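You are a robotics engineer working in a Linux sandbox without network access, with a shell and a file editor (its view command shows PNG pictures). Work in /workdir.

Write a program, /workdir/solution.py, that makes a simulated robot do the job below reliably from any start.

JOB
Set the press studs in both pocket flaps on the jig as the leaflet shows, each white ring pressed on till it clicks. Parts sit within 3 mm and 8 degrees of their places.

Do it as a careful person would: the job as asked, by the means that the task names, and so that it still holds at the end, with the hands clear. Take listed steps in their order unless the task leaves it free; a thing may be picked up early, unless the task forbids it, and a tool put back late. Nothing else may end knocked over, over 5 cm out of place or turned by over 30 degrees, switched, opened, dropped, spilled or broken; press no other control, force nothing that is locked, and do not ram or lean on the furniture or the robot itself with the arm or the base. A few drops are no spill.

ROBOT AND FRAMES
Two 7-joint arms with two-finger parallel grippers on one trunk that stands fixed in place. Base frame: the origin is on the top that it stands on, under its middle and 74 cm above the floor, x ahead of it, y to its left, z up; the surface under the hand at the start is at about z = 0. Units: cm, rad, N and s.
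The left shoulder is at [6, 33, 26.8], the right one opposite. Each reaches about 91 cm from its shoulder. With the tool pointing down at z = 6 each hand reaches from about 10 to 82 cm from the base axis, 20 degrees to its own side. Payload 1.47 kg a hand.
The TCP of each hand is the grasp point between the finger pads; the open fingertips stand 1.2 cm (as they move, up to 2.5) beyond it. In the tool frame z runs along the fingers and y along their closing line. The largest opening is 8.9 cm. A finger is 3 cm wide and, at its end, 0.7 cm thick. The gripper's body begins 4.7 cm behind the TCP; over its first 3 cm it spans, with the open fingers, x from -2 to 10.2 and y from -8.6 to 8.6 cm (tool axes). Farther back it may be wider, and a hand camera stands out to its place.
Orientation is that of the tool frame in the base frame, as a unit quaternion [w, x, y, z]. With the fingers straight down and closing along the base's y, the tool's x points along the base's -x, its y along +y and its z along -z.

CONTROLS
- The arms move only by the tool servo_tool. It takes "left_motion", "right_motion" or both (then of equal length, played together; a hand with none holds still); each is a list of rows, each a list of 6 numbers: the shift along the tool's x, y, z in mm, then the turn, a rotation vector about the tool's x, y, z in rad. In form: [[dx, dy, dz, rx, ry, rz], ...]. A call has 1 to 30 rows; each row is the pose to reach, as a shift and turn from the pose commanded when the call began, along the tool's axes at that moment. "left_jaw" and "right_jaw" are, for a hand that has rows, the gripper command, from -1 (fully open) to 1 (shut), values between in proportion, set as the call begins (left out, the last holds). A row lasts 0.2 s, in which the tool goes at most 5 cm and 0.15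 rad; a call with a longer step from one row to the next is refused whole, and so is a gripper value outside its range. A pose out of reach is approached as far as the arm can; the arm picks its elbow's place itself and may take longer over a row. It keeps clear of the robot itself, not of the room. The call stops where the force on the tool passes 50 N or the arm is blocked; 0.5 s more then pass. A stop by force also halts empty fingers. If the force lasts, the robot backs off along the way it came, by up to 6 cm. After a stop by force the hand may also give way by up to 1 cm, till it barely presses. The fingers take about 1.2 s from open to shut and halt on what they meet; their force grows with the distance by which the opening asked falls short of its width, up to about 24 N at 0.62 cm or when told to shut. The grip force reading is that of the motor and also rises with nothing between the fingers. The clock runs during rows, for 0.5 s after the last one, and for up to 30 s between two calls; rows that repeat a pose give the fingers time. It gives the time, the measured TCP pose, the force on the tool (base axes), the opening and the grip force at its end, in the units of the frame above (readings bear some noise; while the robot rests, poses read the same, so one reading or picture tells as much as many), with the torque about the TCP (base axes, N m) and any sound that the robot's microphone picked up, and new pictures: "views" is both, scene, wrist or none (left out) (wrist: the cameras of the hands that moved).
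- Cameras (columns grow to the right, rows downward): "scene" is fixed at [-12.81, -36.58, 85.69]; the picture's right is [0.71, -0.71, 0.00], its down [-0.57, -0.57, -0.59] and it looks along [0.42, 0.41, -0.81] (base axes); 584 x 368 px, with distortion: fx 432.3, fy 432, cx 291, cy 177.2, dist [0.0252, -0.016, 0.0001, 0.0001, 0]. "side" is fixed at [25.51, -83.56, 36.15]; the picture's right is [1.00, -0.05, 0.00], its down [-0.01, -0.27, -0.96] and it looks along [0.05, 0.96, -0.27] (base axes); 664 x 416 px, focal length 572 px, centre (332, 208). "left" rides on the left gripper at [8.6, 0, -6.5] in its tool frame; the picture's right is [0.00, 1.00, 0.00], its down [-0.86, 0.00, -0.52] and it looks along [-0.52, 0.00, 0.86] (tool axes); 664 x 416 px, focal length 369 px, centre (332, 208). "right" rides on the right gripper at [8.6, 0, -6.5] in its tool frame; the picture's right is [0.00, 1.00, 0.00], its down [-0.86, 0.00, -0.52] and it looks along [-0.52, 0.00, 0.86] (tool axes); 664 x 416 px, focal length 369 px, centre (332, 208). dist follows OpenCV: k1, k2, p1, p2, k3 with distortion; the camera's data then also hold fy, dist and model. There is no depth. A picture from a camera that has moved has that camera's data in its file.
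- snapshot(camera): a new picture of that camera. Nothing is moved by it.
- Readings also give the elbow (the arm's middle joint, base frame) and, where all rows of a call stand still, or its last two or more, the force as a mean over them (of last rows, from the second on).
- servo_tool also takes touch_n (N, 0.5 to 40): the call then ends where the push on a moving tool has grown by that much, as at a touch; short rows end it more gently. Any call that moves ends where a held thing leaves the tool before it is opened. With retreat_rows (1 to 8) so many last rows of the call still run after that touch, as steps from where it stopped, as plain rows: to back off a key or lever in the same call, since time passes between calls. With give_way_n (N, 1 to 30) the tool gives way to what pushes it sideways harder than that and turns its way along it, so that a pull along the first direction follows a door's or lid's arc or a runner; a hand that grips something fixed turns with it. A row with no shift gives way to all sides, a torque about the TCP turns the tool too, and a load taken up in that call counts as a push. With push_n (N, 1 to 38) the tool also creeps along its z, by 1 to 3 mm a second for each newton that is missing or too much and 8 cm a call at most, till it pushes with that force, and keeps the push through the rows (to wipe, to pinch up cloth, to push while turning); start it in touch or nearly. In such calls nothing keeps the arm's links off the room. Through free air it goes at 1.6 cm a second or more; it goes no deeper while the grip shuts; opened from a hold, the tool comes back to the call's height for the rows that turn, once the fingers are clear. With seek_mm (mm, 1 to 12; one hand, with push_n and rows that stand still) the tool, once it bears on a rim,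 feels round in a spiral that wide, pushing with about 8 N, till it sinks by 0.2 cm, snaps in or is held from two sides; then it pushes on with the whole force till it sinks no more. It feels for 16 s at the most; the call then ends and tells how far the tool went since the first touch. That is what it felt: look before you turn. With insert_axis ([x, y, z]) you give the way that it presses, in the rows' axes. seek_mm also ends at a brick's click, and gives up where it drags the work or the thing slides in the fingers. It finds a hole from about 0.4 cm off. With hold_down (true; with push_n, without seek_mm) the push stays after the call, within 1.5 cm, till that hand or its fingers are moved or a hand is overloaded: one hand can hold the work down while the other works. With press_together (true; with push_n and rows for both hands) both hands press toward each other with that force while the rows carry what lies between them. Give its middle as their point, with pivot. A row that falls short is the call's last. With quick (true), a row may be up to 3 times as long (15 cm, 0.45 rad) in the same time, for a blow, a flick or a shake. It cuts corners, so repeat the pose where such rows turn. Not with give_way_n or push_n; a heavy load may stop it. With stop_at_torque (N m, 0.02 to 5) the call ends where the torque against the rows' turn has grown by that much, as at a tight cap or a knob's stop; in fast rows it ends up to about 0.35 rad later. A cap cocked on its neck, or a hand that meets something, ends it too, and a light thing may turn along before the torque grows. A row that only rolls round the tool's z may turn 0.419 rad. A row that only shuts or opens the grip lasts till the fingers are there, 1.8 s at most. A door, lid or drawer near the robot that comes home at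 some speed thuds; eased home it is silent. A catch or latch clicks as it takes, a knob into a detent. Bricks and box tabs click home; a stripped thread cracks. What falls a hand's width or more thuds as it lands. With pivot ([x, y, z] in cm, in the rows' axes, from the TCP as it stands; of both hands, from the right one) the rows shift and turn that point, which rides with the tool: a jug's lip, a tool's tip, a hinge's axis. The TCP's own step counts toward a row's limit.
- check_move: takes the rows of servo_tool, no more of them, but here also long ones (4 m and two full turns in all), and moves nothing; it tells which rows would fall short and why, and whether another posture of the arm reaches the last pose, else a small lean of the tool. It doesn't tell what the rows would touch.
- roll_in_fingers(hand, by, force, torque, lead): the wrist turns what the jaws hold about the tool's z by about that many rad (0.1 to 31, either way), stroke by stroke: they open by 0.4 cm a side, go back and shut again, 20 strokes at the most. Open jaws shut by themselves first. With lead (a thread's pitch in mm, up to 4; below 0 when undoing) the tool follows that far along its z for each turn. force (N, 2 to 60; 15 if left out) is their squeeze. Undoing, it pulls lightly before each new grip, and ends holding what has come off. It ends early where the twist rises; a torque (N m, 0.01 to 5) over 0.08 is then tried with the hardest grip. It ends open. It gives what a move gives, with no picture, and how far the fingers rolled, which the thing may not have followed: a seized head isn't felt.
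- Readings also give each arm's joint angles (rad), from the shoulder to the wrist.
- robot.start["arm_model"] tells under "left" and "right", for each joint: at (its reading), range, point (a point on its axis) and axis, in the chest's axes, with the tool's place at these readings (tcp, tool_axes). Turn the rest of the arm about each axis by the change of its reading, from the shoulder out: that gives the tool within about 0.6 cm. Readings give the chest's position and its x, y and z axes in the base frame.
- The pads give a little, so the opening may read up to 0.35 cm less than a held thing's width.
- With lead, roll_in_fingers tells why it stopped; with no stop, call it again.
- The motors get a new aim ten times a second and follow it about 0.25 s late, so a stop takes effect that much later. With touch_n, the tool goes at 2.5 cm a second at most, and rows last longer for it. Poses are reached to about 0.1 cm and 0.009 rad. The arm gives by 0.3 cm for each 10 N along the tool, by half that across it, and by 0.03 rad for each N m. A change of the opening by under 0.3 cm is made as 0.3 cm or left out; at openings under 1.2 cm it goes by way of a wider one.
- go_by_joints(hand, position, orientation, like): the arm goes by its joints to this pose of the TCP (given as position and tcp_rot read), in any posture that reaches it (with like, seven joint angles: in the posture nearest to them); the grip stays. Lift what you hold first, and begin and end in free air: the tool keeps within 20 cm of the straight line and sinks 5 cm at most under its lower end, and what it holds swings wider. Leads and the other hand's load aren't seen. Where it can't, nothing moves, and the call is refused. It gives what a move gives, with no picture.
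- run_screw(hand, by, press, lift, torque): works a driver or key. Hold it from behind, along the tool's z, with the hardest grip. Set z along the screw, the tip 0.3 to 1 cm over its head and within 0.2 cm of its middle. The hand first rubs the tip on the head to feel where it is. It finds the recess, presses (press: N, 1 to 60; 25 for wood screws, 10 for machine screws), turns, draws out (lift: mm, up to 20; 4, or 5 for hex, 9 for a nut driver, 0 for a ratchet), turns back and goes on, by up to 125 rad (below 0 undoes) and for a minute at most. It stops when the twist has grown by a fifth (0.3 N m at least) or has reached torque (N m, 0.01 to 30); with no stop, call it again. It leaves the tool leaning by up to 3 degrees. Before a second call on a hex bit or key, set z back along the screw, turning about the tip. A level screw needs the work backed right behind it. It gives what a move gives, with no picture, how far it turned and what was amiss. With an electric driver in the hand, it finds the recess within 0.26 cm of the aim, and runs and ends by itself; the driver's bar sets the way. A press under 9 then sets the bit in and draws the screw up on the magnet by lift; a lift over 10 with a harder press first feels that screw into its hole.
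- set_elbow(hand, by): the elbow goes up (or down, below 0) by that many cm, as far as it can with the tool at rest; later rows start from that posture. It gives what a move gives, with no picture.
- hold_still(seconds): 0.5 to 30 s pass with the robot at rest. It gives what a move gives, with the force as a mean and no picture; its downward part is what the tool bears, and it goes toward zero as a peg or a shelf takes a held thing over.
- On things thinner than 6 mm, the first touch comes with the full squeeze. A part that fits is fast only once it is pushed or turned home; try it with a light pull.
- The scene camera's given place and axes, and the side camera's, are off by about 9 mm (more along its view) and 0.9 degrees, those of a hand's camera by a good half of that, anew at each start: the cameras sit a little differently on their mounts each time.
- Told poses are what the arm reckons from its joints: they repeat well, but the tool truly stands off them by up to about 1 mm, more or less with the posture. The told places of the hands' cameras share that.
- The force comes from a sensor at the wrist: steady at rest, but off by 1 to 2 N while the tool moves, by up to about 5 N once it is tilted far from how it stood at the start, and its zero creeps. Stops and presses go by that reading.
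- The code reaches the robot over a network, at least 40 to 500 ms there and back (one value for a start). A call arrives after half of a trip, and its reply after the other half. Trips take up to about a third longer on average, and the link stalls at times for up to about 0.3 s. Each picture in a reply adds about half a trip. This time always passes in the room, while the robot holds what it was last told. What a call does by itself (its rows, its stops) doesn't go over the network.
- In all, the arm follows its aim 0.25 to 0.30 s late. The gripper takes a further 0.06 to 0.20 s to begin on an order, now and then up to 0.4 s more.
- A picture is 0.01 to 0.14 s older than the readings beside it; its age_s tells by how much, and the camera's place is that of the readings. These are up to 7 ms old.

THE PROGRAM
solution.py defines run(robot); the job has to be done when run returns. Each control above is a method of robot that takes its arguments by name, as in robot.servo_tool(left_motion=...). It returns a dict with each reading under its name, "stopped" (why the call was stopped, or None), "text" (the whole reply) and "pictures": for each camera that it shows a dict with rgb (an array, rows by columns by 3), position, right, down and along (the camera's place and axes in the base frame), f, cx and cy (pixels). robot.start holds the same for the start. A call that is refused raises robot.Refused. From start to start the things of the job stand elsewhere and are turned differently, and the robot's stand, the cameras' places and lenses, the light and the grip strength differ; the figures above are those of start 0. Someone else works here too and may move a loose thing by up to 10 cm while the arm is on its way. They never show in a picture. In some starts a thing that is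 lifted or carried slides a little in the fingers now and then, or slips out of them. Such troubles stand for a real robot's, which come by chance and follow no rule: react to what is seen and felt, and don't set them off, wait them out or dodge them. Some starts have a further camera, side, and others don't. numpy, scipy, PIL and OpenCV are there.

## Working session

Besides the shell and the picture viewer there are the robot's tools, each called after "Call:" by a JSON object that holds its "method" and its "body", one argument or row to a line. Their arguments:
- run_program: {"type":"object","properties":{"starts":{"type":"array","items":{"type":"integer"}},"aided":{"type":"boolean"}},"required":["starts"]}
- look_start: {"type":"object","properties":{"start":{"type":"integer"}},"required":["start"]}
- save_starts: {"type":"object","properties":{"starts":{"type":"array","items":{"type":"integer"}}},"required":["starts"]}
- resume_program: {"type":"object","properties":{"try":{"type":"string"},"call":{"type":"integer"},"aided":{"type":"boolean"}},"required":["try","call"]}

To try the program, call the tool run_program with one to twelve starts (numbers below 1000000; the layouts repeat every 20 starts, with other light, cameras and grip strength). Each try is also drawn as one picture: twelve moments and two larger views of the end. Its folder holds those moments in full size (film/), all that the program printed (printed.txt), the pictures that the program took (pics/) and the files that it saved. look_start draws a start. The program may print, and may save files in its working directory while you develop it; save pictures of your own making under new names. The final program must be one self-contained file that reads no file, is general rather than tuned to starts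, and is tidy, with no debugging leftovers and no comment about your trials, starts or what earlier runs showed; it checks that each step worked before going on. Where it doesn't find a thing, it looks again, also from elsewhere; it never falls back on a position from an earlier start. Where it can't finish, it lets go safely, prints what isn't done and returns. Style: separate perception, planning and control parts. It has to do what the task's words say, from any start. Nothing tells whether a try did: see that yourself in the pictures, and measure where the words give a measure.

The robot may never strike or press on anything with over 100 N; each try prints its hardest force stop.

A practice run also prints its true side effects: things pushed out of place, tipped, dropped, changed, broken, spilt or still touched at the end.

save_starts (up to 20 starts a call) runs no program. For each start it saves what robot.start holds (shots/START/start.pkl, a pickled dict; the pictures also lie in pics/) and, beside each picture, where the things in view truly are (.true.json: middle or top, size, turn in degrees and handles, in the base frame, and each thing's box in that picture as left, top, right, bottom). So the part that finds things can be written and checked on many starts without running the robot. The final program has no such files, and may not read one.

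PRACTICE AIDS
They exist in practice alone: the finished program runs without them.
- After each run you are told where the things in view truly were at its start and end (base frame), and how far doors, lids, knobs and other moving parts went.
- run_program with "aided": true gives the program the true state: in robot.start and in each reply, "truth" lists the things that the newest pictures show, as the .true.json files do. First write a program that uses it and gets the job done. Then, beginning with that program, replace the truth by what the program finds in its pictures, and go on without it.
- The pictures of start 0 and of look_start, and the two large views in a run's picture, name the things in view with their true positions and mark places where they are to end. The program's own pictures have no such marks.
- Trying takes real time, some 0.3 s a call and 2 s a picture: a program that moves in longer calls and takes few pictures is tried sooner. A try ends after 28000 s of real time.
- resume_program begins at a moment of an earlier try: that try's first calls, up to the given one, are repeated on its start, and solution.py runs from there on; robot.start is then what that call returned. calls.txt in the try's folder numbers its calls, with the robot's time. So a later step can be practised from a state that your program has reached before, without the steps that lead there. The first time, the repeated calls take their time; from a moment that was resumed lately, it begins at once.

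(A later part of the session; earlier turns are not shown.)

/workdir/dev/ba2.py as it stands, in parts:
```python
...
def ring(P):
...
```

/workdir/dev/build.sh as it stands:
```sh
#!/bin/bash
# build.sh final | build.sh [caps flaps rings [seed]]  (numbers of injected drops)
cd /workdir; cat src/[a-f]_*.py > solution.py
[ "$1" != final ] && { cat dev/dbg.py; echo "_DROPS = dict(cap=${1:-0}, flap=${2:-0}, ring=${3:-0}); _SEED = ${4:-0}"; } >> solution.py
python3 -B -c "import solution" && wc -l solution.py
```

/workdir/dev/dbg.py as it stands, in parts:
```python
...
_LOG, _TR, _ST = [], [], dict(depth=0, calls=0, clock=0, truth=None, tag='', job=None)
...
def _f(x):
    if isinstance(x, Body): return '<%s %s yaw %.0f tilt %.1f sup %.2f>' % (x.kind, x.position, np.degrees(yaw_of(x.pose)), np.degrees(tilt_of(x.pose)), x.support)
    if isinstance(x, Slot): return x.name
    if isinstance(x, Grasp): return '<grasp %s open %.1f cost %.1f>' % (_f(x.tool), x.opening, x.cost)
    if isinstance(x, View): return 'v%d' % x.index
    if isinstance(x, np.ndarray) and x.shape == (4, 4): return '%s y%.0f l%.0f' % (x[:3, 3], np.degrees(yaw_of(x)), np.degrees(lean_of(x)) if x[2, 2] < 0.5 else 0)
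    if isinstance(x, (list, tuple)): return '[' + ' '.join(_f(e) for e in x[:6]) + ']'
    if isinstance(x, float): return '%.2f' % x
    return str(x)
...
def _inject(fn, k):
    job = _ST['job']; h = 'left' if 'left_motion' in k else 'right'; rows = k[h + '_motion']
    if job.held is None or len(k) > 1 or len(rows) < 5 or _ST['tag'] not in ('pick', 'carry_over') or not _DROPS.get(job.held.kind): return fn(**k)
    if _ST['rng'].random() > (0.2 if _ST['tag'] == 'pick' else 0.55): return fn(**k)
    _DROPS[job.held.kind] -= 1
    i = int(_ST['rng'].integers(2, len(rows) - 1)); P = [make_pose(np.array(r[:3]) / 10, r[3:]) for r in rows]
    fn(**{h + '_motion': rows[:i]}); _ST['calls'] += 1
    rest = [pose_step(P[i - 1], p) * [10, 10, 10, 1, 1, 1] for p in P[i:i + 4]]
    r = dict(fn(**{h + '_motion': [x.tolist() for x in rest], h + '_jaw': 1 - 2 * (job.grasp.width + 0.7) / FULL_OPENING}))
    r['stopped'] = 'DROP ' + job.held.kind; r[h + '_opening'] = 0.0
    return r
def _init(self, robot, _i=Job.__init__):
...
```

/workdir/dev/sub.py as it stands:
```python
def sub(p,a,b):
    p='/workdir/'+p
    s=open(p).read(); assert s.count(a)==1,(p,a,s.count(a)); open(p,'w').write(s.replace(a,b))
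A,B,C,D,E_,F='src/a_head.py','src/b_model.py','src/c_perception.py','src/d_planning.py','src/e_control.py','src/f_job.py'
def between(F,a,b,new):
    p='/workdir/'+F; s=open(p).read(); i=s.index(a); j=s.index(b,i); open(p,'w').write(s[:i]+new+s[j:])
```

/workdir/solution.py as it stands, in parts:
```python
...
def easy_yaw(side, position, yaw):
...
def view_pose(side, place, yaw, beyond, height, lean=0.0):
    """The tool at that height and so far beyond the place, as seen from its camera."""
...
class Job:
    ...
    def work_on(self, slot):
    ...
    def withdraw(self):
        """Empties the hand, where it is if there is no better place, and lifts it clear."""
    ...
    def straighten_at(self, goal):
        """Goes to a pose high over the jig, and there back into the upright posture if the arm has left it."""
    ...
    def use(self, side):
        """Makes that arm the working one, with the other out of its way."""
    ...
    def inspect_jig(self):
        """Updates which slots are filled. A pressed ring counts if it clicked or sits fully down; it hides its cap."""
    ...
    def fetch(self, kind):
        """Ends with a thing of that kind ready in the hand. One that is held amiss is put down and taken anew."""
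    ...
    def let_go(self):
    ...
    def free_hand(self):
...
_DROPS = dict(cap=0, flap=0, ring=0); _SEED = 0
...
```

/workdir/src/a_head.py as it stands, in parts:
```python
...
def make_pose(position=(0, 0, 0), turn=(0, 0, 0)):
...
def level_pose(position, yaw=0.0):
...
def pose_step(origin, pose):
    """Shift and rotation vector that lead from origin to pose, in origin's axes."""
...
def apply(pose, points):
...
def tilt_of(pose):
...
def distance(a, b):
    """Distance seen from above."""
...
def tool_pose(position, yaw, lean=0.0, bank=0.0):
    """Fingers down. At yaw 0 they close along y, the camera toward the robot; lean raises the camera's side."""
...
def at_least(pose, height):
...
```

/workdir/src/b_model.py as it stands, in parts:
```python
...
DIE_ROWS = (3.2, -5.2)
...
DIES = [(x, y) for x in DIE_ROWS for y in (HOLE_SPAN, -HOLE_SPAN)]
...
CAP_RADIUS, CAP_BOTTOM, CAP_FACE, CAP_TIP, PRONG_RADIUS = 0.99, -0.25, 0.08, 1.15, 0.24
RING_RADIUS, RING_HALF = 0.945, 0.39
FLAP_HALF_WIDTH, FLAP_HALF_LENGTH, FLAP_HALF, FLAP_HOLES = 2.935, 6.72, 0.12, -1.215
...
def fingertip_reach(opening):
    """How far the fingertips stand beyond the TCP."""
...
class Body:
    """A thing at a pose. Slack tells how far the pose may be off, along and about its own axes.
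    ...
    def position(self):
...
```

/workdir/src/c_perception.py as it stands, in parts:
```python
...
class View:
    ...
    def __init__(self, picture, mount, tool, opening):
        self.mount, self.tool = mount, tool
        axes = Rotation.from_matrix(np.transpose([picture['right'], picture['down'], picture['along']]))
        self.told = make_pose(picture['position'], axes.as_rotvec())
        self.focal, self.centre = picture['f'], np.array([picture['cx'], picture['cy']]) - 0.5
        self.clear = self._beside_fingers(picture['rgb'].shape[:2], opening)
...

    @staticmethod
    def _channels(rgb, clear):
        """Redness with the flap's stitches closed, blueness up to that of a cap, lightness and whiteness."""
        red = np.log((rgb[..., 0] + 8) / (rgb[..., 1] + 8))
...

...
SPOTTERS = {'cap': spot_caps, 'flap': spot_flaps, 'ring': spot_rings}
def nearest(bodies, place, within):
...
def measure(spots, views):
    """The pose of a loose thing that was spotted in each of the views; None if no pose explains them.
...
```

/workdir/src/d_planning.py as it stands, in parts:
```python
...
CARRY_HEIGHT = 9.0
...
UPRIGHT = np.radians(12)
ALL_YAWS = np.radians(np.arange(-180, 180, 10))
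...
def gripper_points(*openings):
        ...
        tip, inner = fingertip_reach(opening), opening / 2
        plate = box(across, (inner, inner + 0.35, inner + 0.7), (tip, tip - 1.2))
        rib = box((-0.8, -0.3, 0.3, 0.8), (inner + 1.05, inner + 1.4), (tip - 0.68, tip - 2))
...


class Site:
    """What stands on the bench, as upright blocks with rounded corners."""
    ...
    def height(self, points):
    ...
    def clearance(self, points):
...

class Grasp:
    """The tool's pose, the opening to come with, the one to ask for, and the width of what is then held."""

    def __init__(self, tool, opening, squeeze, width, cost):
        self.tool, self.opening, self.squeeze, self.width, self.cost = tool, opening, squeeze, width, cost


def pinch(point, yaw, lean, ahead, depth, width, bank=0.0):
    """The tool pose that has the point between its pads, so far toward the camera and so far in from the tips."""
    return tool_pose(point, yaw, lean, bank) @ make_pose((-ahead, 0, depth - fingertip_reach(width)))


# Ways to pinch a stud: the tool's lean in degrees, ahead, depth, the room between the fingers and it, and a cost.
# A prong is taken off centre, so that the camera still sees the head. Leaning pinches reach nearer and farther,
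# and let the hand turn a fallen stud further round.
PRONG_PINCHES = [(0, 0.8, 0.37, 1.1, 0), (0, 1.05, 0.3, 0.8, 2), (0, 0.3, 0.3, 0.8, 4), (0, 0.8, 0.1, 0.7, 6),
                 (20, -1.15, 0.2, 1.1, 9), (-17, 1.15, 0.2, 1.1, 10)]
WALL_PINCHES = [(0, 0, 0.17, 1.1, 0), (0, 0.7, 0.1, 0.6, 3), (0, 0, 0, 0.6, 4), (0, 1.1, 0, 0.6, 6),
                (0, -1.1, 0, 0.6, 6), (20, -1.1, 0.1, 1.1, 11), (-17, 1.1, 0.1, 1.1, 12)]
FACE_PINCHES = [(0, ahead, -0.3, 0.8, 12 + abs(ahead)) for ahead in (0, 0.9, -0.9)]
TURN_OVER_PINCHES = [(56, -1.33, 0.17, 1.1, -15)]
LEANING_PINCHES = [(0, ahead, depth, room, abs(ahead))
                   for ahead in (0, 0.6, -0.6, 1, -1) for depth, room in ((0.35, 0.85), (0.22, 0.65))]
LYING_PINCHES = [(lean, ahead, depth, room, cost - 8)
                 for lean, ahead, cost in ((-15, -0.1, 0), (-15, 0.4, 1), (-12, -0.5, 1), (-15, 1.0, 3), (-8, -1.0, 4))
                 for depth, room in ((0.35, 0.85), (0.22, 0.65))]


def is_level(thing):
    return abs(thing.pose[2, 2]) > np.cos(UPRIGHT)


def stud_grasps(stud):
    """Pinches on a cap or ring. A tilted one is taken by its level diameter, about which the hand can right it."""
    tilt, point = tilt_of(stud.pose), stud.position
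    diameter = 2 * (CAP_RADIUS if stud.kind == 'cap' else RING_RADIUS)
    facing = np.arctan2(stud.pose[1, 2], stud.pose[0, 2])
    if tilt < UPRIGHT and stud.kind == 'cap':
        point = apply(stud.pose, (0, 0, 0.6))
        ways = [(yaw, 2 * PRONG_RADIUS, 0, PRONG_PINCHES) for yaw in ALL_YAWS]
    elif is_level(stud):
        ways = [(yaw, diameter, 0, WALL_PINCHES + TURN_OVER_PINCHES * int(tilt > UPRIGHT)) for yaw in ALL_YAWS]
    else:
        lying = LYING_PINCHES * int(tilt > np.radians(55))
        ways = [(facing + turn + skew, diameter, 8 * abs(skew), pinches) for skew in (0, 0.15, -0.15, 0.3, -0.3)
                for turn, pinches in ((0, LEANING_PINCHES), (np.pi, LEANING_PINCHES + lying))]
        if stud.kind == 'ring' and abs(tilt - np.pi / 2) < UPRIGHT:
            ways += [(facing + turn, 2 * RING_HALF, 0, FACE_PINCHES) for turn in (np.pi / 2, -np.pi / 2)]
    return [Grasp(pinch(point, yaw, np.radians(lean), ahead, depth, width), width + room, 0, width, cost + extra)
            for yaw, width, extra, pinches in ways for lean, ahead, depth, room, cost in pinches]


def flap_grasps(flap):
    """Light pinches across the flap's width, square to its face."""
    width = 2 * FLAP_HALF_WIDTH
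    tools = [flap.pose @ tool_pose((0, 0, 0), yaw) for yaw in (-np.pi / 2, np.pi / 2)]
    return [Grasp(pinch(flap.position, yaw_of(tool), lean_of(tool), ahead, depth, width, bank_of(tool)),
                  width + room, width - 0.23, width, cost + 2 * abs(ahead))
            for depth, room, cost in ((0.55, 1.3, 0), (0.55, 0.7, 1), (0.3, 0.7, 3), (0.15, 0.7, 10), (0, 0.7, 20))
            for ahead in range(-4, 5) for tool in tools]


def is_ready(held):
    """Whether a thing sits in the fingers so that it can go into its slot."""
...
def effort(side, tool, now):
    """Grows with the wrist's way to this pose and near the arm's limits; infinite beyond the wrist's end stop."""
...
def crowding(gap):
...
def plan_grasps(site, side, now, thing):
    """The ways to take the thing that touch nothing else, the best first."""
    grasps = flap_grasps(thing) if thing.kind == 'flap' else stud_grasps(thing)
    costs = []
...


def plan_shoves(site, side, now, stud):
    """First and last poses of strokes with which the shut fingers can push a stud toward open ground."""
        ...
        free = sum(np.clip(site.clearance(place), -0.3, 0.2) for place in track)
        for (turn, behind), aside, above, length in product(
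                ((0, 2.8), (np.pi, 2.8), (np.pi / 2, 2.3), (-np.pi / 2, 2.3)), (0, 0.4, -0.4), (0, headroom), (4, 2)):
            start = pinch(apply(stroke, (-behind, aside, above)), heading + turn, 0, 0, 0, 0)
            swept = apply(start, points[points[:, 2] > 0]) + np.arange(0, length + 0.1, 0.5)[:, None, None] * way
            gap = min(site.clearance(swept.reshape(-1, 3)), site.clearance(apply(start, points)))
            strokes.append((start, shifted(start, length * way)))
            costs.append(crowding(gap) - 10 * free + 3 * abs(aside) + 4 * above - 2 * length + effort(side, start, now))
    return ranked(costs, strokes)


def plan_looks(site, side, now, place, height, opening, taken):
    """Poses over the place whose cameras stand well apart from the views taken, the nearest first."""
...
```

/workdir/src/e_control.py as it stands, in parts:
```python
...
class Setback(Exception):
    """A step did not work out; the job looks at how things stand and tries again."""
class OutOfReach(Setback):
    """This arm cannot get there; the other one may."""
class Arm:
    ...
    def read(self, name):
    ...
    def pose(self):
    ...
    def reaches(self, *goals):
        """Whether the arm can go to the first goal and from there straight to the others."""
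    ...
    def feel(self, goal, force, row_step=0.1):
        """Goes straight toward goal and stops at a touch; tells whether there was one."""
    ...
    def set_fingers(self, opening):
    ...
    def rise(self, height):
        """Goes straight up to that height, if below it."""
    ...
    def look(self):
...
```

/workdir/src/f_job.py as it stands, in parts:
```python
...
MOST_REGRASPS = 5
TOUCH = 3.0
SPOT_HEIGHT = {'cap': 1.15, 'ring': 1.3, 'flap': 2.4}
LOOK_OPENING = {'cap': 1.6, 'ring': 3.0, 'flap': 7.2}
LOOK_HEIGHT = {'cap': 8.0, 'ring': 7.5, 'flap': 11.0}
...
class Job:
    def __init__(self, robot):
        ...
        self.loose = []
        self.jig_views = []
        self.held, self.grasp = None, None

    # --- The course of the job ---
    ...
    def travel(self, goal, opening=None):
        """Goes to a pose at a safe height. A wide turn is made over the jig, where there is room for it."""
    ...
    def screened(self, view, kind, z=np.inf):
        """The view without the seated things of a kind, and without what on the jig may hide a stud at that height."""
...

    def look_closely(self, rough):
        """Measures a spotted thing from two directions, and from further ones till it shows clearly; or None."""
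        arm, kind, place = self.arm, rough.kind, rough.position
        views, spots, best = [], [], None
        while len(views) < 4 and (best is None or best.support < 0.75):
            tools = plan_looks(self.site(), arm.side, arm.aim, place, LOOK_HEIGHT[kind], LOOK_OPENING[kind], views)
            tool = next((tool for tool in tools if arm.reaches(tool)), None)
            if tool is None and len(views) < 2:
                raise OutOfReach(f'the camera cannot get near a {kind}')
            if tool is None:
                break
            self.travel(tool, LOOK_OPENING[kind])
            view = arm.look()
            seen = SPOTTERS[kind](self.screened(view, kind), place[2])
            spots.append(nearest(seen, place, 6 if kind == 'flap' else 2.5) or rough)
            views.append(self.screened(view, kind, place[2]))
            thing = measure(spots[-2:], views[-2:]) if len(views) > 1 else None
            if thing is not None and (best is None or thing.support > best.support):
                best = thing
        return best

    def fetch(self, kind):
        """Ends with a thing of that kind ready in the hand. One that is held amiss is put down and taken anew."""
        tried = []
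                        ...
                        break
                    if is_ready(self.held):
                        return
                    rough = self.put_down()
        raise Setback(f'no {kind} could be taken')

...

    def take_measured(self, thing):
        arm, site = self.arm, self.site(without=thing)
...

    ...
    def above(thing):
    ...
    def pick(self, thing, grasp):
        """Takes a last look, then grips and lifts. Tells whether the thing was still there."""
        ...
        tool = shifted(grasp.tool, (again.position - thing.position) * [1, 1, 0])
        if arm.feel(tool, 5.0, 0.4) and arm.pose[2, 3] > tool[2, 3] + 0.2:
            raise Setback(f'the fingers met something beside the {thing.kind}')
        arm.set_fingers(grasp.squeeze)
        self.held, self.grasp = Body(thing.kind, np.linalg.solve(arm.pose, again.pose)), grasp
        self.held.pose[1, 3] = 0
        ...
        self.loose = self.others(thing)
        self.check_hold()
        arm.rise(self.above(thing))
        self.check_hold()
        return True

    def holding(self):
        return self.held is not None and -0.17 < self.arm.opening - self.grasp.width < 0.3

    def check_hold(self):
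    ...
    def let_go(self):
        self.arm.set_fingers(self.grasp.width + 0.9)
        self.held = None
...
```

```bash
cd /workdir/dev; cat > e14.py <<'EOF'
from sub import *
sub(D, "(tip, tip - 1.2))", "(tip, tip - 0.6, tip - 1.2))")
sub(D, """        for (turn, behind), aside, above, length in product(
                ((0, 2.8), (np.pi, 2.8), (np.pi / 2, 2.3), (-np.pi / 2, 2.3)), (0, 0.4, -0.4), (0, headroom), (4, 2)):
            start = pinch(apply(stroke, (-behind, aside, above)), heading + turn, 0, 0, 0, 0)
""", """        for (turn, behind, lean), aside, above, length in product(SHOVES, (0, 0.4, -0.4), (0, headroom), (4, 2)):
            start = pinch(apply(stroke, (-behind, aside, above)), heading + turn, lean, -1.4 * (lean > 0), 0, 0)
""")
sub(D, """            costs.append(crowding(gap) - 10 * free + 3 * abs(aside) + 4 * above - 2 * length + effort(side, start, now))
""", """            gain = 10 * free + 2 * length - 3 * abs(aside) - 4 * above - 10 * lean
            costs.append(crowding(gap) + effort(side, start, now) - gain)
""")
sub(D, """def is_level""", """# Ways to push a stud: the tool's turn from the stroke's heading, how far behind the stud it starts, and its lean.
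SHOVES = [(0, 2.8, 0), (np.pi, 2.8, 0)] + [(turn, 2.3, lean) for turn in (np.pi / 2, -np.pi / 2) for lean in (0, 0.8)]


def is_level""")
sub(D, """(0.22, 0.65))]


# Ways to push""", """(0.22, 0.65))]
# Ways to push""")
between(F, "    def look_closely", "    def fetch", '''    def look_closely(self, rough):
        """Measures a spotted thing from two directions, or from four if it is tilted or unclear; or None."""
        arm, kind, place = self.arm, rough.kind, rough.position
        views, spots, thing = [], [], None
        while len(views) < 4 and (thing is None or thing.support < 0.75 or not is_level(thing)):
            tools = plan_looks(self.site(), arm.side, arm.aim, place, LOOK_HEIGHT[kind], LOOK_OPENING[kind], views)
            tool = next((tool for tool in tools if arm.reaches(tool)), None)
            if tool is None and len(views) < 2:
                raise OutOfReach(f'the camera cannot get near a {kind}')
            if tool is None:
                break
            self.travel(tool, LOOK_OPENING[kind])
            view = arm.look()
            seen = SPOTTERS[kind](self.screened(view, kind), place[2])
            spots.append(nearest(seen, place, 6 if kind == 'flap' else 2.5) or rough)
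            views.append(self.screened(view, kind, place[2]))
            if len(views) > 1:
                thing = measure(spots, views) or measure(spots[-2:], views[-2:]) or thing
        return thing

''')
between(F, "    def take_measured", "    @staticmethod\n    def above", '''    def untried(self, tool):
        """Whether the fingers have not been at about that pose in vain before."""
        steps = [pose_step(tool, other) for other in self.vain_poses]
        return all(np.linalg.norm(step[:3]) > 0.5 or np.linalg.norm(step[3:]) > 0.25 for step in steps)

    def take_measured(self, thing):
        arm, site = self.arm, self.site(without=thing)
        grasps = [grasp for grasp in plan_grasps(site, arm.side, arm.aim, thing) if self.untried(grasp.tool)]
        for grasp in grasps:
            if arm.reaches(at_least(grasp.tool, self.above(thing)), grasp.tool):
                return self.pick(thing, grasp)
        if grasps:
            raise OutOfReach(f'the fingers cannot get to a {thing.kind}')
        if thing.kind != 'flap':
            self.shove(thing, site)
        return False

    def shove(self, stud, site):
        """Pushes a stud that leaves the fingers no room toward open ground, where it has to be looked for anew."""
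        arm = self.arm
        for start, end in plan_shoves(site, arm.side, arm.aim, stud):
            if self.untried(start) and arm.reaches(at_least(start, CARRY_HEIGHT), start, end):
                self.vain_poses.append(start)
                self.travel(at_least(start, CARRY_HEIGHT), 0)
                if self.reach_down(start):
                    arm.feel(end, BUMP, 0.2)
                raise Setback(f'a {stud.kind} had to be pushed free')

    def reach_down(self, tool):
        """Lowers the empty fingers to a pose; tells whether they got there."""
        return not self.arm.feel(tool, BUMP, 0.4) or self.arm.pose[2, 3] < tool[2, 3] + 0.2

''')
sub(F, """        if arm.feel(tool, 5.0, 0.4) and arm.pose[2, 3] > tool[2, 3] + 0.2:
            raise Setback(f'the fingers met something beside the {thing.kind}')
        arm.set_fingers(grasp.squeeze)
""", """        self.vain_poses.append(tool)
        if not self.reach_down(tool):
            raise Setback(f'the fingers met something beside the {thing.kind}')
        arm.set_fingers(grasp.squeeze)
""")
sub(F, """        self.check_hold()
        arm.rise(self.above(thing))
        self.check_hold()
        return True
""", """        self.check_hold()
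        self.vain_poses.clear()
        arm.rise(self.above(thing))
        self.check_hold()
        return True
""")
sub(F, "TOUCH = 3.0\n", "TOUCH, BUMP = 3.0, 5.0\n")
sub(F, "        self.jig_views = []\n        self.held", "        self.jig_views = []\n        self.vain_poses = []\n        self.held")
EOF
python3 e14.py; sed -n '/^def plan_shoves/,/^def plan_looks/p' ../src/d_planning.py; sed -i "s/^for kind,tilt,things,z0 in .*/for kind,tilt,things,z0 in (('ring',0,caps+flaps,2.3),):/" t20.py; python3 t20.py
```

```text
def plan_shoves(site, side, now, stud):
    """First and last poses of strokes with which the shut fingers can push a stud toward open ground."""
    points, strokes, costs = gripper_points(0), [], []
    headroom = np.vstack(stud.solids)[:, 2].max() - 0.25 - stud.position[2]
    for heading in yaw_of(site.jig) + np.radians(np.arange(0, 360, 15)):
        stroke = level_pose(stud.position, heading)
        way = stroke[:3, 0]
        track = [stud.position + circle(0.8, 0, corners=8) + length * way for length in (1, 2, 3, 4)]
        free = sum(np.clip(site.clearance(place), -0.3, 0.2) for place in track)
        for (turn, behind, lean), aside, above, length in product(SHOVES, (0, 0.4, -0.4), (0, headroom), (4, 2)):
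            start = pinch(apply(stroke, (-behind, aside, above)), heading + turn, lean, -1.4 * (lean > 0), 0, 0)
            swept = apply(start, points[points[:, 2] > 0]) + np.arange(0, length + 0.1, 0.5)[:, None, None] * way
            gap = min(site.clearance(swept.reshape(-1, 3)), site.clearance(apply(start, points)))
            strokes.append((start, shifted(start, length * way)))
            gain = 10 * free + 2 * length - 3 * abs(aside) - 4 * above - 10 * lean
            costs.append(crowding(gap) + effort(side, start, now) - gain)
    return ranked(costs, strokes)


def plan_looks(site, side, now, place, height, opening, taken):
ring 0 2.3 {'grasp': 54, 'shove': 6} 0.6s []
```

```bash
cd /workdir/dev; python3 - <<'EOF'
s=open('dbg.py').read()
s=s.replace("""    if _ST['rng'].random() > (0.2 if _ST['tag'] == 'pick' else 0.55): return fn(**k)
    _DROPS[job.held.kind] -= 1
    i = int(_ST['rng'].integers(2, len(rows) - 1)); P = [make_pose(np.array(r[:3]) / 10, r[3:]) for r in rows]
""","""    if _ST['rng'].random() > (0.2 if _ST['tag'] == 'pick' else 0.55): return fn(**k)
    i = int(_ST['rng'].integers(2, len(rows) - 1)); P = [make_pose(np.array(r[:3]) / 10, r[3:]) for r in rows]
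    if _SEED >= 100:
        over = [j for j in range(2, len(rows) - 1) if 1 < distance(P[j][:3, 3], P[-1][:3, 3]) and np.abs((job.arm.aim @ P[j])[:2, 3] - job.jig[:2, 3]).max() < 8]
        if not over or _ST['tag'] == 'pick': return fn(**k)
        i = int(_ST['rng'].choice(over))
    _DROPS[job.held.kind] -= 1
""")
open('dbg.py','w').write(s)
EOF
./build.sh 4 1 2 1
```

```text
1591 solution.py
```

Call:
{"method": "run_program", "body": {
  "starts": [21,24,29,30],
  "aided": true
}}

```text
start 21: the program ran to its end; ended at 724 s after 466 calls; force stops 0; side effects: none; picture: runs/021_start21/film.png
truly, at the start (base frame, cm): sewn pocket flap middle [37.2, 14.5, 2.4], turned -87.0 degrees; sewn pocket flap middle [37.2, -23.5, 2.4], turned -93.0 degrees; stud cap middle [23.3, 14.8, 1.6], turned -80.0 degrees; stud cap middle [11.7, 8.9, 0.7], turned 110.0 degrees; stud cap middle [29.5, 12.4, 1.6], turned -6.0 degrees; stud cap middle [43.0, -5.5, 1.6], turned 173.0 degrees; stud ring middle [20.7, -20.0, 1.9], turned -90.0 degrees; stud ring middle [20.7, -26.0, 1.9], turned -90.0 degrees; stud ring middle [26.7, -20.0, 1.9], turned -90.0 degrees; stud ring middle [26.7, -26.0, 1.9], turned -90.0 degrees; press stud leaflet middle [58.7, -4.5, 13.3], turned -90.0 degrees; press stud board middle [31.2, -4.5, 1.2], turned -90.0 degrees; stud jig middle [26.2, -4.5, 2.5], turned -90.0 degrees
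truly, at the end (base frame, cm): sewn pocket flap middle [22.3, -4.4, 3.8], turned -90.0 degrees; sewn pocket flap middle [30.6, -4.5, 3.8], turned -90.0 degrees; stud cap middle [21.0, -1.2, 4.0], turned -41.0 degrees; stud cap middle [21.1, -7.6, 4.0], turned -168.0 degrees; stud cap middle [29.4, -7.7, 4.0], turned 27.0 degrees; stud cap middle [29.5, -1.2, 4.0], turned -100.0 degrees; stud ring middle [21.0, -1.2, 4.3], turned -96.0 degrees; stud ring middle [21.1, -7.6, 4.3], turned -94.0 degrees; stud ring middle [29.5, -1.2, 4.3], turned -94.0 degrees; stud ring middle [29.4, -7.7, 4.3], turned -90.0 degrees; stud jig middle [26.2, -4.5, 2.5], turned -90.0 degrees; press stud board middle [31.2, -4.5, 1.2], turned -90.0 degrees; press stud leaflet middle [58.7, -4.5, 13.3], turned -90.0 degrees
Trying again: DROP cap
Trying again: DROP cap
Trying again: DROP cap
Trying again: DROP flap
Trying again: DROP ring
Trying again: DROP ring
All four press studs are set.

start 24: the program ran to its end; ended at 773 s after 485 calls; force stops 0; side effects: none; picture: runs/021_start24/film.png
truly, at the start (base frame, cm): sewn pocket flap middle [42.2, 14.5, 2.4], turned -87.0 degrees; sewn pocket flap middle [42.2, -23.5, 2.4], turned -93.0 degrees; stud cap middle [25.4, 23.8, 1.6], turned -54.0 degrees; stud cap middle [19.3, 17.8, 1.0], turned 156.0 degrees; stud cap middle [50.7, 14.2, 1.6], turned 30.0 degrees; stud cap middle [32.5, 15.8, 2.0], turned 32.0 degrees; stud ring middle [25.7, -20.0, 1.9], turned -90.0 degrees; stud ring middle [25.7, -26.0, 1.9], turned -90.0 degrees; stud ring middle [31.7, -20.0, 1.9], turned -90.0 degrees; stud ring middle [31.7, -26.0, 1.9], turned -90.0 degrees; press stud leaflet middle [63.7, -3.7, 13.3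], turned -91.0 degrees; press stud board middle [36.2, -4.5, 1.2], turned -90.0 degrees; stud jig middle [31.2, -4.5, 2.5], turned -90.0 degrees
truly, at the end (base frame, cm): sewn pocket flap middle [42.2, 14.5, 2.4], turned -87.0 degrees; sewn pocket flap middle [42.2, -23.5, 2.4], turned -93.0 degrees; stud cap middle [32.7, -5.1, 2.8], turned -48.0 degrees; stud cap middle [25.9, -1.3, 4.0], turned -62.0 degrees; stud cap middle [34.4, -7.7, 4.0], turned 44.0 degrees; stud cap middle [34.5, -1.3, 4.0], turned 120.0 degrees; stud ring middle [25.7, -20.0, 1.9], turned -90.0 degrees; stud ring middle [25.7, -26.0, 1.9], turned -90.0 degrees; stud ring middle [31.7, -20.0, 1.9], turned -90.0 degrees; stud ring middle [31.7, -26.0, 1.9], turned -90.0 degrees; stud jig middle [31.2, -4.5, 2.5], turned -90.0 degrees; press stud board middle [36.2, -4.5, 1.2], turned -90.0 degrees; press stud leaflet middle [63.7, -3.7, 13.3], turned -91.0 degrees
Trying again: DROP cap
Trying again: DROP cap
Trying again: DROP cap
Trying again: DROP cap
Trying again: a cap had to be pushed free
Trying again: the cap is not in the fingers
Trying again: the cap is not in the fingers
Trying again: a cap had to be pushed free
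Trying again: the cap is not in the fingers
Trying again: a cap had to be pushed free
Trying again: a cap had to be pushed free
Trying again: a cap had to be pushed free
Trying again: the cap is not in the fingers
Trying again: a cap had to be pushed free
Not done: the near right cap, the near flap, the far flap, the far left ring, the far right ring, the near left ring, the near right ring

start 29: the program ran to its end; ended at 753 s after 537 calls; force stops 0; side effects: none; picture: runs/021_start29/film.png
truly, at the start (base frame, cm): sewn pocket flap middle [42.2, 9.5, 2.4], turned -87.0 degrees; sewn pocket flap middle [42.2, -28.5, 2.4], turned -93.0 degrees; stud cap middle [19.2, 16.7, 1.0], turned 154.0 degrees; stud cap middle [16.5, -15.0, 0.7], turned 130.0 degrees; stud cap middle [44.5, -2.3, 1.6], turned 98.0 degrees; stud cap middle [46.0, -17.8, 1.6], turned 83.0 degrees; stud ring middle [25.7, -25.0, 1.9], turned -90.0 degrees; stud ring middle [25.7, -31.0, 1.9], turned -90.0 degrees; stud ring middle [31.7, -25.0, 1.9], turned -90.0 degrees; stud ring middle [31.7, -31.0, 1.9], turned -90.0 degrees; stud jig middle [31.2, -9.5, 2.5], turned -90.0 degrees; press stud board middle [36.2, -9.5, 1.2], turned -90.0 degrees; press stud leaflet middle [63.6, -8.2, 13.3], turned -90.0 degrees
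truly, at the end (base frame, cm): sewn pocket flap middle [27.1, -9.6, 3.8], turned -90.0 degrees; sewn pocket flap middle [35.7, -9.5, 3.8], turned -90.0 degrees; stud cap middle [34.5, -6.3, 4.0], turned 159.0 degrees; stud cap middle [26.0, -12.7, 4.0], turned 161.0 degrees; stud ring middle [34.5, -12.7, 4.3], turned -104.0 degrees; stud ring middle [26.0, -12.7, 4.3], turned -95.0 degrees; stud ring middle [34.5, -6.3, 4.3], turned -85.0 degrees; stud ring middle [26.0, -6.3, 4.3], turned -86.0 degrees; stud jig middle [31.2, -9.5, 2.5], turned -90.0 degrees; press stud board middle [36.2, -9.5, 1.2], turned -90.0 degrees; press stud leaflet middle [63.6, -8.2, 13.3], turned -90.0 degrees
Trying again: DROP cap
Trying again: DROP cap
Trying again: DROP cap
Trying again: DROP cap
Trying again: DROP flap
Trying again: DROP ring
Trying again: DROP ring
All four press studs are set.

start 30: the program ran to its end; ended at 676 s after 468 calls; force stops 0; side effects: none; picture: runs/021_start30/film.png
truly, at the start (base frame, cm): sewn pocket flap middle [37.2, 19.5, 2.4], turned -87.0 degrees; sewn pocket flap middle [37.2, -18.5, 2.4], turned -93.0 degrees; stud cap middle [24.1, 22.0, 1.6], turned -56.0 degrees; stud cap middle [16.2, 12.2, 1.6], turned 33.0 degrees; stud cap middle [45.5, 22.3, 1.6], turned 157.0 degrees; stud cap middle [29.8, 13.6, 1.6], turned 16.0 degrees; stud ring middle [20.7, -15.0, 1.9], turned -90.0 degrees; stud ring middle [20.7, -21.0, 1.9], turned -90.0 degrees; stud ring middle [26.7, -15.0, 1.9], turned -90.0 degrees; stud ring middle [26.7, -21.0, 1.9], turned -90.0 degrees; press stud leaflet middle [59.5, -2.2, 13.3], turned -91.0 degrees; press stud board middle [31.2, 0.5, 1.2], turned -90.0 degrees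; stud jig middle [26.2, 0.5, 2.5], turned -90.0 degrees
truly, at the end (base frame, cm): sewn pocket flap middle [22.2, 0.6, 3.8], turned -90.0 degrees; sewn pocket flap middle [30.7, 0.4, 3.8], turned -90.0 degrees; stud cap middle [29.5, -2.7, 4.0], turned -46.0 degrees; stud cap middle [21.0, -2.6, 4.0], turned 62.0 degrees; stud cap middle [21.0, 3.8, 4.0], turned -149.0 degrees; stud cap middle [29.5, 3.7, 4.0], turned 101.0 degrees; stud ring middle [29.5, -2.7, 4.3], turned -101.0 degrees; stud ring middle [21.0, -2.6, 4.3], turned -92.0 degrees; stud ring middle [29.5, 3.7, 4.3], turned -86.0 degrees; stud ring middle [21.0, 3.8, 4.3], turned -95.0 degrees; stud jig middle [26.2, 0.5, 2.5], turned -90.0 degrees; press stud board middle [31.2, 0.5, 1.2], turned -90.0 degrees; press stud leaflet middle [59.5, -2.2, 13.3], turned -91.0 degrees
Trying again: DROP cap
Trying again: DROP cap
Trying again: DROP cap
Trying again: DROP cap
Trying again: DROP flap
Trying again: DROP ring
Trying again: DROP ring
All four press studs are set.
```

```bash
cd /workdir/dev; awk '$1>=255' ../runs/021_start24/trace.txt | grep "DROP\|TILTED\|shove <\|pick <\|servo_tool\|truth" | sed -e 's/ el \[[^]]*\]//' -e 's/stopped in row \([0-9]*\) ([a-z]* hand): the force on the tool changed.*/TOUCH r\1/' -e 's/  */ /g' | cut -c1-170
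```

```text
259 408 TILTED cap [28.0, -2.3, 2.8] 131
271 425 shove <cap [28.16 -1.96 3.09] yaw -103 tilt 128.0 sup 0.83>
284 451 TILTED cap [28.1, -4.0, 3.0] 180
291 459 pick <cap [28.2 -3.95 3.35] yaw -0 tilt 0.0 sup 1.00> <grasp [28.71 -4.56 6.04] y-50 l-0 open 1.6 cost 0.0>
293 461 truth [('cap', [28.1, -4.0, 3.0], 180, array([ 0.79, -0.08, 7.84]))]
295 467 servo_tool right [28.76, -4.54, 6.16] F [0.3, -0.4, 2.8] w 0.0 22.6 None 
296 468 servo_tool right [28.77, -4.53, 6.13] F [0.5, 0.0, 2.4] w 1.41 0.4 None 
312 487 pick <cap [28.51 -3.67 3.31] yaw -0 tilt 0.0 sup 1.00> <grasp [29.12 -4.18 6.01] y-40 l-0 open 1.6 cost 0.0>
314 490 truth [('cap', [28.4, -3.7, 3.0], 180, array([ 0.84, -0.02, 7.78]))]
316 495 servo_tool right [29.21, -4.19, 6.2] F [0.8, 0.2, 2.6] w 0.0 22.9 stopped in row 1 (right hand): the held thing left the tool; the commanded pose is now the measu
317 497 servo_tool right [29.2, -4.21, 6.19] F [0.2, -0.4, -0.2] w 1.41 0.2 None 
326 508 TILTED cap [28.9, -3.3, 2.8] 131
338 525 shove <cap [29.14 -3.02 3.04] yaw -151 tilt 125.7 sup 0.87>
351 552 TILTED cap [27.1, -3.9, 3.0] 180
358 560 pick <cap [27.13 -3.87 3.37] yaw -0 tilt 0.0 sup 1.00> <grasp [27.65 -4.48 6.06] y-50 l-0 open 1.6 cost 0.0>
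360 562 truth [('cap', [27.1, -3.9, 3.0], 180, array([ 0.82, -0.03, 7.88]))]
362 567 servo_tool right [27.67, -4.52, 6.11] F [-0.2, -0.3, 1.3] w 0.0 21.3 stopped in row 1 (right hand): the held thing left the tool; the commanded pose is now the me
363 568 servo_tool right [27.68, -4.52, 6.12] F [0.2, -0.3, 0.3] w 1.41 0.0 None 
372 580 TILTED cap [27.6, -3.4, 2.8] 131
384 597 shove <cap [27.93 -3.14 3.04] yaw -120 tilt 126.0 sup 0.85>
397 624 TILTED cap [31.0, -2.5, 2.8] 131
409 641 shove <cap [31.31 -2.34 3.05] yaw 168 tilt 127.4 sup 0.89>
422 666 TILTED cap [31.9, -1.5, 2.8] 131
434 682 shove <cap [32.13 -1.19 3.06] yaw -133 tilt 126.4 sup 0.88>
438 697 servo_tool right [31.97, -1.69, 6.15] F [0.2, -0.8, 0.5] w 0.0 21.6 TOUCH r20
447 709 TILTED cap [31.5, -2.6, 3.0] 180
454 717 pick <cap [31.57 -2.53 3.39] yaw -0 tilt 0.0 sup 1.00> <grasp [31.97 -3.22 6.08] y-60 l-0 open 1.6 cost 0.0>
456 719 truth [('cap', [31.5, -2.6, 3.0], 180, array([ 0.75, -0.12, 7.86]))]
458 724 servo_tool right [32.02, -3.17, 6.19] F [0.8, -0.6, 2.4] w 0.0 22.4 None 
459 725 servo_tool right [31.94, -3.21, 6.14] F [1.2, -0.8, 1.9] w 1.41 0.2 None 
480 753 shove <cap [32.53 -2.08 3.01] yaw -148 tilt 126.5 sup 0.79>
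```

```bash
cd /workdir/dev; cat > e15.py <<'EOF'
from sub import *
sub(D, """FACE_PINCHES = [(0, ahead, -0.3, 0.8, 12 + abs(ahead)) for ahead in (0, 0.9, -0.9)]
""", "")
between(D, "class Grasp:", "def pinch(", '''class Grasp:
    """The tool's pose, the opening to come with, the one to ask for, and the width of what is then held.

    A snatch only gets a stud out of a tight place: it may turn in the fingers, to any width.
    """

    def __init__(self, tool, opening, squeeze, width, cost, snatch=False):
        self.tool, self.opening, self.squeeze, self.width, self.cost = tool, opening, squeeze, width, cost
        self.snatch = snatch

    def holds(self, opening):
        return opening > 0.12 if self.snatch else -0.17 < opening - self.width < 0.3


''')
between(D, "def stud_grasps", "def flap_grasps", '''def stud_grasps(stud):
    """Pinches on a cap or ring. A tilted one is taken by its level diameter, about which the hand can right it."""
    tilt, point = tilt_of(stud.pose), stud.position
    width = 2 * (CAP_RADIUS if stud.kind == 'cap' else RING_RADIUS)
    facing = np.arctan2(stud.pose[1, 2], stud.pose[0, 2])
    if tilt < UPRIGHT and stud.kind == 'cap':
        point, width = apply(stud.pose, (0, 0, 0.6)), 2 * PRONG_RADIUS
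        ways = [(yaw, 0, PRONG_PINCHES) for yaw in ALL_YAWS]
    elif is_level(stud):
        ways = [(yaw, 0, WALL_PINCHES + TURN_OVER_PINCHES * int(tilt > UPRIGHT)) for yaw in ALL_YAWS]
    else:
        lying = LYING_PINCHES * int(tilt > np.radians(55))
        ways = [(facing + turn + skew, 8 * abs(skew), pinches) for skew in (0, 0.15, -0.15, 0.3, -0.3)
                for turn, pinches in ((0, LEANING_PINCHES), (np.pi, LEANING_PINCHES + lying))]
    return [Grasp(pinch(point, yaw, np.radians(lean), ahead, depth, width), width + room, 0, width, cost + extra)
            for yaw, extra, pinches in ways for lean, ahead, depth, room, cost in pinches]


def snatches(stud):
    """Pinches on whatever part of a stud stands highest; deep ones, and those across its thin side, come first."""
    points, grasps = np.vstack(stud.solids), []
    for yaw, depth in product(ALL_YAWS, (0.9, 0.6, 0.4, 0.25)):
        frame = level_pose((0, 0, points[:, 2].max() - depth), yaw)
        part = apply(np.linalg.inv(frame), points[points[:, 2] > frame[2, 3]])
        middle, width = apply(frame, (part.min(axis=0) + part.max(axis=0)) * [0.5, 0.5, 0]), np.ptp(part[:, 1])
        grasps += [Grasp(pinch(middle, yaw, 0, ahead, 0, width), max(width + 0.7, 1.3), 0, width,
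                         30 - 15 * depth + 4 * width + 2 * abs(ahead), snatch=True) for ahead in (0, 0.9, -0.9)]
    return grasps


''')
sub(D, "else stud_grasps(thing)", "else stud_grasps(thing) + snatches(thing)")
sub(D, """    headroom = np.vstack(stud.solids)[:, 2].max() - 0.25 - stud.position[2]
""", "")
sub(D, """        for (turn, behind, lean), aside, above, length in product(SHOVES, (0, 0.4, -0.4), (0, headroom), (4, 2)):
            start = pinch(apply(stroke, (-behind, aside, above)), heading""", """        for (turn, behind, lean), aside, length in product(SHOVES, (0, 0.4, -0.4), (4, 2)):
            start = pinch(apply(stroke, (-behind, aside, 0)), heading""")
sub(D, " - 4 * above - 10 * lean", " - 10 * lean")
sub(F, "self.held is not None and -0.17 < self.arm.opening - self.grasp.width < 0.3", "self.held is not None and self.grasp.holds(self.arm.opening)")
sub(F, "self.arm.set_fingers(self.grasp.width + 0.9)", "self.arm.set_fingers(max(self.grasp.width, self.arm.opening) + 0.9)")
sub(F, """                    if is_ready(self.held):
                        return
""", """                    if is_ready(self.held) and not self.grasp.snatch:
                        return
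""")
EOF
python3 e15.py; cat > t20.py <<'EOF'
from lib import *
import collections
rng=np.random.default_rng(1); J=level_pose((31.2,-4.5,0)); now=tool_pose((31,-4,9),-1)
caps=[Body('cap',J@make_pose((x,y,3.55))) for x,y in DIES]; flaps=[Body('flap',J@make_pose((x-FLAP_HOLES,0,3.74))) for x in DIE_ROWS]
for kind,tilt,things,z0 in (('cap',0,caps[:3],2.3),('cap',131,caps[:3],2.3),('ring',0,caps+flaps,2.3),('ring',90,caps+flaps,2.3),('ring',180,caps+flaps,2.3)):
    site=Site(J,things); c=collections.Counter(); t0=time.time(); bad=[]
    while sum(c.values())<40:
        b=Body(kind,J@level_pose((*rng.uniform(-8.3,8.3,2),0),rng.uniform(0,6.3))@make_pose(turn=(0,np.radians(tilt),0)))
        b.pose[2,3]=z0+b.underside+.01
        if site.clearance(np.vstack(b.solids))<0.005 or abs(site.height(b.position)[0]-z0)>.1: continue
        G=plan_grasps(site,'right',now,b)
        r=('snatch' if G[0].snatch else 'grasp') if G else 'shove' if plan_shoves(site,'right',now,b) else 'none'; c[r]+=1
        if r=='snatch': bad.append('d%.2f/w%.1f'%(np.vstack(b.solids)[:,2].max()-G[0].tool[2,3]+fingertip_reach(G[0].width),G[0].width))
    print(kind,tilt,z0,dict(c),'%.1fs'%((time.time()-t0)/40),*bad)
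EOF
python3 t20.py
```

```text
cap 0 2.3 {'grasp': 39, 'shove': 1} 0.6s
cap 131 2.3 {'snatch': 14, 'grasp': 26} 0.5s d0.90/w1.3 d0.90/w1.6 d0.90/w1.2 d0.25/w0.5 d0.90/w1.3 d0.90/w1.1 d0.60/w0.9 d0.90/w1.8 d0.90/w1.1 d0.90/w1.3 d0.90/w1.6 d0.90/w1.1 d0.90/w1.4 d0.90/w1.2
ring 0 2.3 {'grasp': 38, 'shove': 2} 0.7s
ring 90 2.3 {'snatch': 18, 'grasp': 22} 0.6s d0.90/w1.8 d0.90/w1.5 d0.90/w0.8 d0.90/w0.9 d0.25/w1.3 d0.25/w1.4 d0.90/w1.7 d0.25/w0.8 d0.25/w1.4 d0.25/w0.9 d0.90/w1.8 d0.90/w0.8 d0.60/w1.1 d0.90/w1.9 d0.25/w1.3 d0.90/w0.8 d0.90/w0.9 d0.25/w0.8
ring 180 2.3 {'grasp': 34, 'shove': 6} 1.0s
```

```bash
cd /workdir/dev; cat > x_drop.py <<'EOF'

def _run0(robot):
    job = Job(robot); rng = _ST['rng']; job.inspect_jig()
    todo = [s for s in job.slots]; last = [s for s in todo if s.kind == _KIND][-1]
    for _ in range(25):
        s = next(s for s in job.slots if not s.done)
        if s is last: break
        try: job.free_hand(); job.work_on(s); job.inspect_jig()
        except Setback as e: job.free_hand(); job.inspect_jig()
    for trial in range(_N + 1):
        ev = []; c0 = _ST['calls']
        for r in range(8):
            try:
                job.free_hand()
                if r or trial: job.inspect_jig()
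                job.fetch(_KIND); break
            except Setback as e: ev.append(str(e).split(': ')[-1][:28])
        else: print('STUCK', ev); break
        print(trial, 'calls', c0, _ST['calls'], ev)
        if trial == _N: break
        try:
            job.use('right') if job.arm.side != 'right' and False else None
            p = apply(job.jig, (*rng.uniform(-7, 7, 2), 9.5))
            job.travel(tool_pose(p, easy_yaw(job.arm.side, p, rng.uniform(-2, 0)), rng.uniform(0.3, 0.8)))
            job.let_go(); job.straighten_at(view_pose(job.arm.side, job.jig[:3, 3], -1, 0, 15))
        except Setback as e: print('harness', e)
    job.withdraw()
EOF
./build.sh; cat x_drop.py >> ../solution.py; echo "_KIND, _N = 'cap', 10" >> ../solution.py
sed -i "s/'<grasp %s open %.1f cost %.1f>' % (_f(x.tool), x.opening, x.cost)/'<%s %s open %.1f cost %.1f>' % ('SNATCH' if x.snatch else 'grasp', _f(x.tool), x.opening, x.cost)/" dbg.py ../solution.py
```

```text
1606 solution.py
```

Call:
{"method": "run_program", "body": {
  "starts": [22,27,32],
  "aided": true
}}

```text
start 22: the program ran to its end; ended at 1010 s after 565 calls; force stops 0; side effects: none; picture: runs/022_start22/film.png
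truly, at the start (base frame, cm): sewn pocket flap middle [42.2, 19.5, 2.4], turned -87.0 degrees; sewn pocket flap middle [42.2, -18.5, 2.4], turned -93.0 degrees; stud cap middle [18.5, -0.7, 0.7], turned -18.0 degrees; stud cap middle [28.6, 27.6, 1.6], turned -31.0 degrees; stud cap middle [49.3, 17.0, 1.6], turned 178.0 degrees; stud cap middle [49.3, 10.3, 1.6], turned 168.0 degrees; stud ring middle [25.7, -15.0, 1.9], turned -90.0 degrees; stud ring middle [25.7, -21.0, 1.9], turned -90.0 degrees; stud ring middle [31.7, -15.0, 1.9], turned -90.0 degrees; stud ring middle [31.7, -21.0, 1.9], turned -90.0 degrees; press stud leaflet middle [63.5, 1.5, 13.3], turned -90.0 degrees; press stud board middle [36.2, 0.5, 1.2], turned -90.0 degrees; stud jig middle [31.2, 0.5, 2.5], turned -90.0 degrees
truly, at the end (base frame, cm): sewn pocket flap middle [42.2, 19.5, 2.4], turned -87.0 degrees; sewn pocket flap middle [42.1, -18.3, 2.4], turned -92.0 degrees; stud cap middle [17.3, 4.5, 0.7], turned -171.0 degrees; stud cap middle [25.9, 3.7, 4.0], turned 6.0 degrees; stud cap middle [34.4, -2.7, 4.0], turned -130.0 degrees; stud cap middle [34.4, 3.8, 4.0], turned -135.0 degrees; stud ring middle [25.7, -15.0, 1.9], turned -90.0 degrees; stud ring middle [25.7, -21.0, 1.9], turned -90.0 degrees; stud ring middle [31.7, -15.0, 1.9], turned -90.0 degrees; stud ring middle [31.7, -21.0, 1.9], turned -90.0 degrees; stud jig middle [31.2, 0.5, 2.5], turned -90.0 degrees; press stud board middle [36.2, 0.5, 1.2], turned -90.0 degrees
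0 calls 96 116 []
1 calls 122 194 []
2 calls 199 220 []
3 calls 224 299 []
4 calls 303 338 []
5 calls 344 380 []
6 calls 386 418 []
7 calls 422 442 []
8 calls 446 493 []
9 calls 500 532 []
10 calls 538 558 []

start 27: the program ran to its end; ended at 1325 s after 696 calls; force stops 0; side effects: none; picture: runs/022_start27/film.png
truly, at the start (base frame, cm): sewn pocket flap middle [42.2, 19.5, 2.4], turned -87.0 degrees; sewn pocket flap middle [42.2, -18.5, 2.4], turned -93.0 degrees; stud cap middle [16.1, 10.9, 0.7], turned 63.0 degrees; stud cap middle [31.1, 24.2, 1.6], turned -145.0 degrees; stud cap middle [43.3, 9.8, 1.6], turned -74.0 degrees; stud cap middle [32.1, 20.2, 1.9], turned -92.0 degrees; stud ring middle [25.7, -15.0, 1.9], turned -90.0 degrees; stud ring middle [25.7, -21.0, 1.9], turned -90.0 degrees; stud ring middle [31.7, -15.0, 1.9], turned -90.0 degrees; stud ring middle [31.7, -21.0, 1.9], turned -90.0 degrees; stud jig middle [31.2, 0.5, 2.5], turned -90.0 degrees; press stud leaflet middle [63.7, 0.5, 13.3], turned -90.0 degrees; press stud board middle [36.2, 0.5, 1.2], turned -90.0 degrees
truly, at the end (base frame, cm): sewn pocket flap middle [42.2, 19.5, 2.4], turned -87.0 degrees; sewn pocket flap middle [42.2, -18.5, 2.4], turned -93.0 degrees; stud cap middle [26.0, 3.7, 4.0], turned -151.0 degrees; stud cap middle [34.4, -2.8, 4.0], turned -130.0 degrees; stud cap middle [34.4, 3.6, 4.0], turned -19.0 degrees; stud cap middle [53.6, -18.3, 1.1], turned -120.0 degrees; stud ring middle [25.7, -15.0, 1.9], turned -90.0 degrees; stud ring middle [25.7, -21.0, 1.9], turned -90.0 degrees; stud ring middle [31.7, -15.0, 1.9], turned -90.0 degrees; stud ring middle [31.7, -21.0, 1.9], turned -90.0 degrees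; press stud leaflet middle [63.7, 0.5, 13.3], turned -90.0 degrees; press stud board middle [36.2, 0.5, 1.2], turned -90.0 degrees; stud jig middle [31.2, 0.5, 2.5], turned -90.0 degrees
0 calls 238 256 []
1 calls 260 307 []
2 calls 312 332 []
3 calls 336 404 ['the held thing left the tool']
4 calls 408 428 []
STUCK ['the held thing left the tool', 'no cap could be taken', 'no cap could be taken', 'no cap could be taken', 'no cap could be taken', 'no cap could be taken', 'no cap could be taken', 'no cap could be taken']

start 32: the program ran to its end; ended at 1045 s after 650 calls; force stops 0; side effects: none; picture: runs/022_start32/film.png
truly, at the start (base frame, cm): sewn pocket flap middle [42.2, 19.5, 2.4], turned -87.0 degrees; sewn pocket flap middle [42.2, -18.5, 2.4], turned -93.0 degrees; stud cap middle [17.0, 1.0, 0.7], turned -26.0 degrees; stud cap middle [21.5, 13.5, 1.6], turned 137.0 degrees; stud cap middle [48.4, 9.9, 1.6], turned 89.0 degrees; stud cap middle [44.6, 1.2, 1.6], turned -95.0 degrees; stud ring middle [25.7, -15.0, 1.9], turned -90.0 degrees; stud ring middle [25.7, -21.0, 1.9], turned -90.0 degrees; stud ring middle [31.7, -15.0, 1.9], turned -90.0 degrees; stud ring middle [31.7, -21.0, 1.9], turned -90.0 degrees; stud jig middle [31.2, 0.5, 2.5], turned -90.0 degrees; press stud board middle [36.2, 0.5, 1.2], turned -90.0 degrees; press stud leaflet middle [64.8, 1.0, 13.3], turned -91.0 degrees
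truly, at the end (base frame, cm): sewn pocket flap middle [42.2, 19.5, 2.4], turned -87.0 degrees; sewn pocket flap middle [42.2, -18.5, 2.4], turned -93.0 degrees; stud cap middle [26.0, 3.8, 4.0], turned 45.0 degrees; stud cap middle [44.2, 1.4, 1.6], turned -177.0 degrees; stud cap middle [34.4, -2.7, 4.0], turned 142.0 degrees; stud cap middle [34.4, 3.7, 4.0], turned -42.0 degrees; stud ring middle [25.7, -15.0, 1.9], turned -90.0 degrees; stud ring middle [25.7, -21.0, 1.9], turned -90.0 degrees; stud ring middle [31.7, -15.0, 1.9], turned -90.0 degrees; stud ring middle [31.7, -21.0, 1.9], turned -90.0 degrees; press stud board middle [36.2, 0.5, 1.2], turned -90.0 degrees; stud jig middle [31.2, 0.5, 2.5], turned -90.0 degrees; press stud leaflet middle [64.8, 1.0, 13.3], turned -91.0 degrees
0 calls 101 119 []
1 calls 123 143 []
2 calls 147 168 []
3 calls 174 195 []
4 calls 199 239 []
5 calls 243 264 []
6 calls 270 290 []
7 calls 294 314 []
8 calls 318 368 []
9 calls 374 520 ['the held thing left the tool']
10 calls 524 643 []
```

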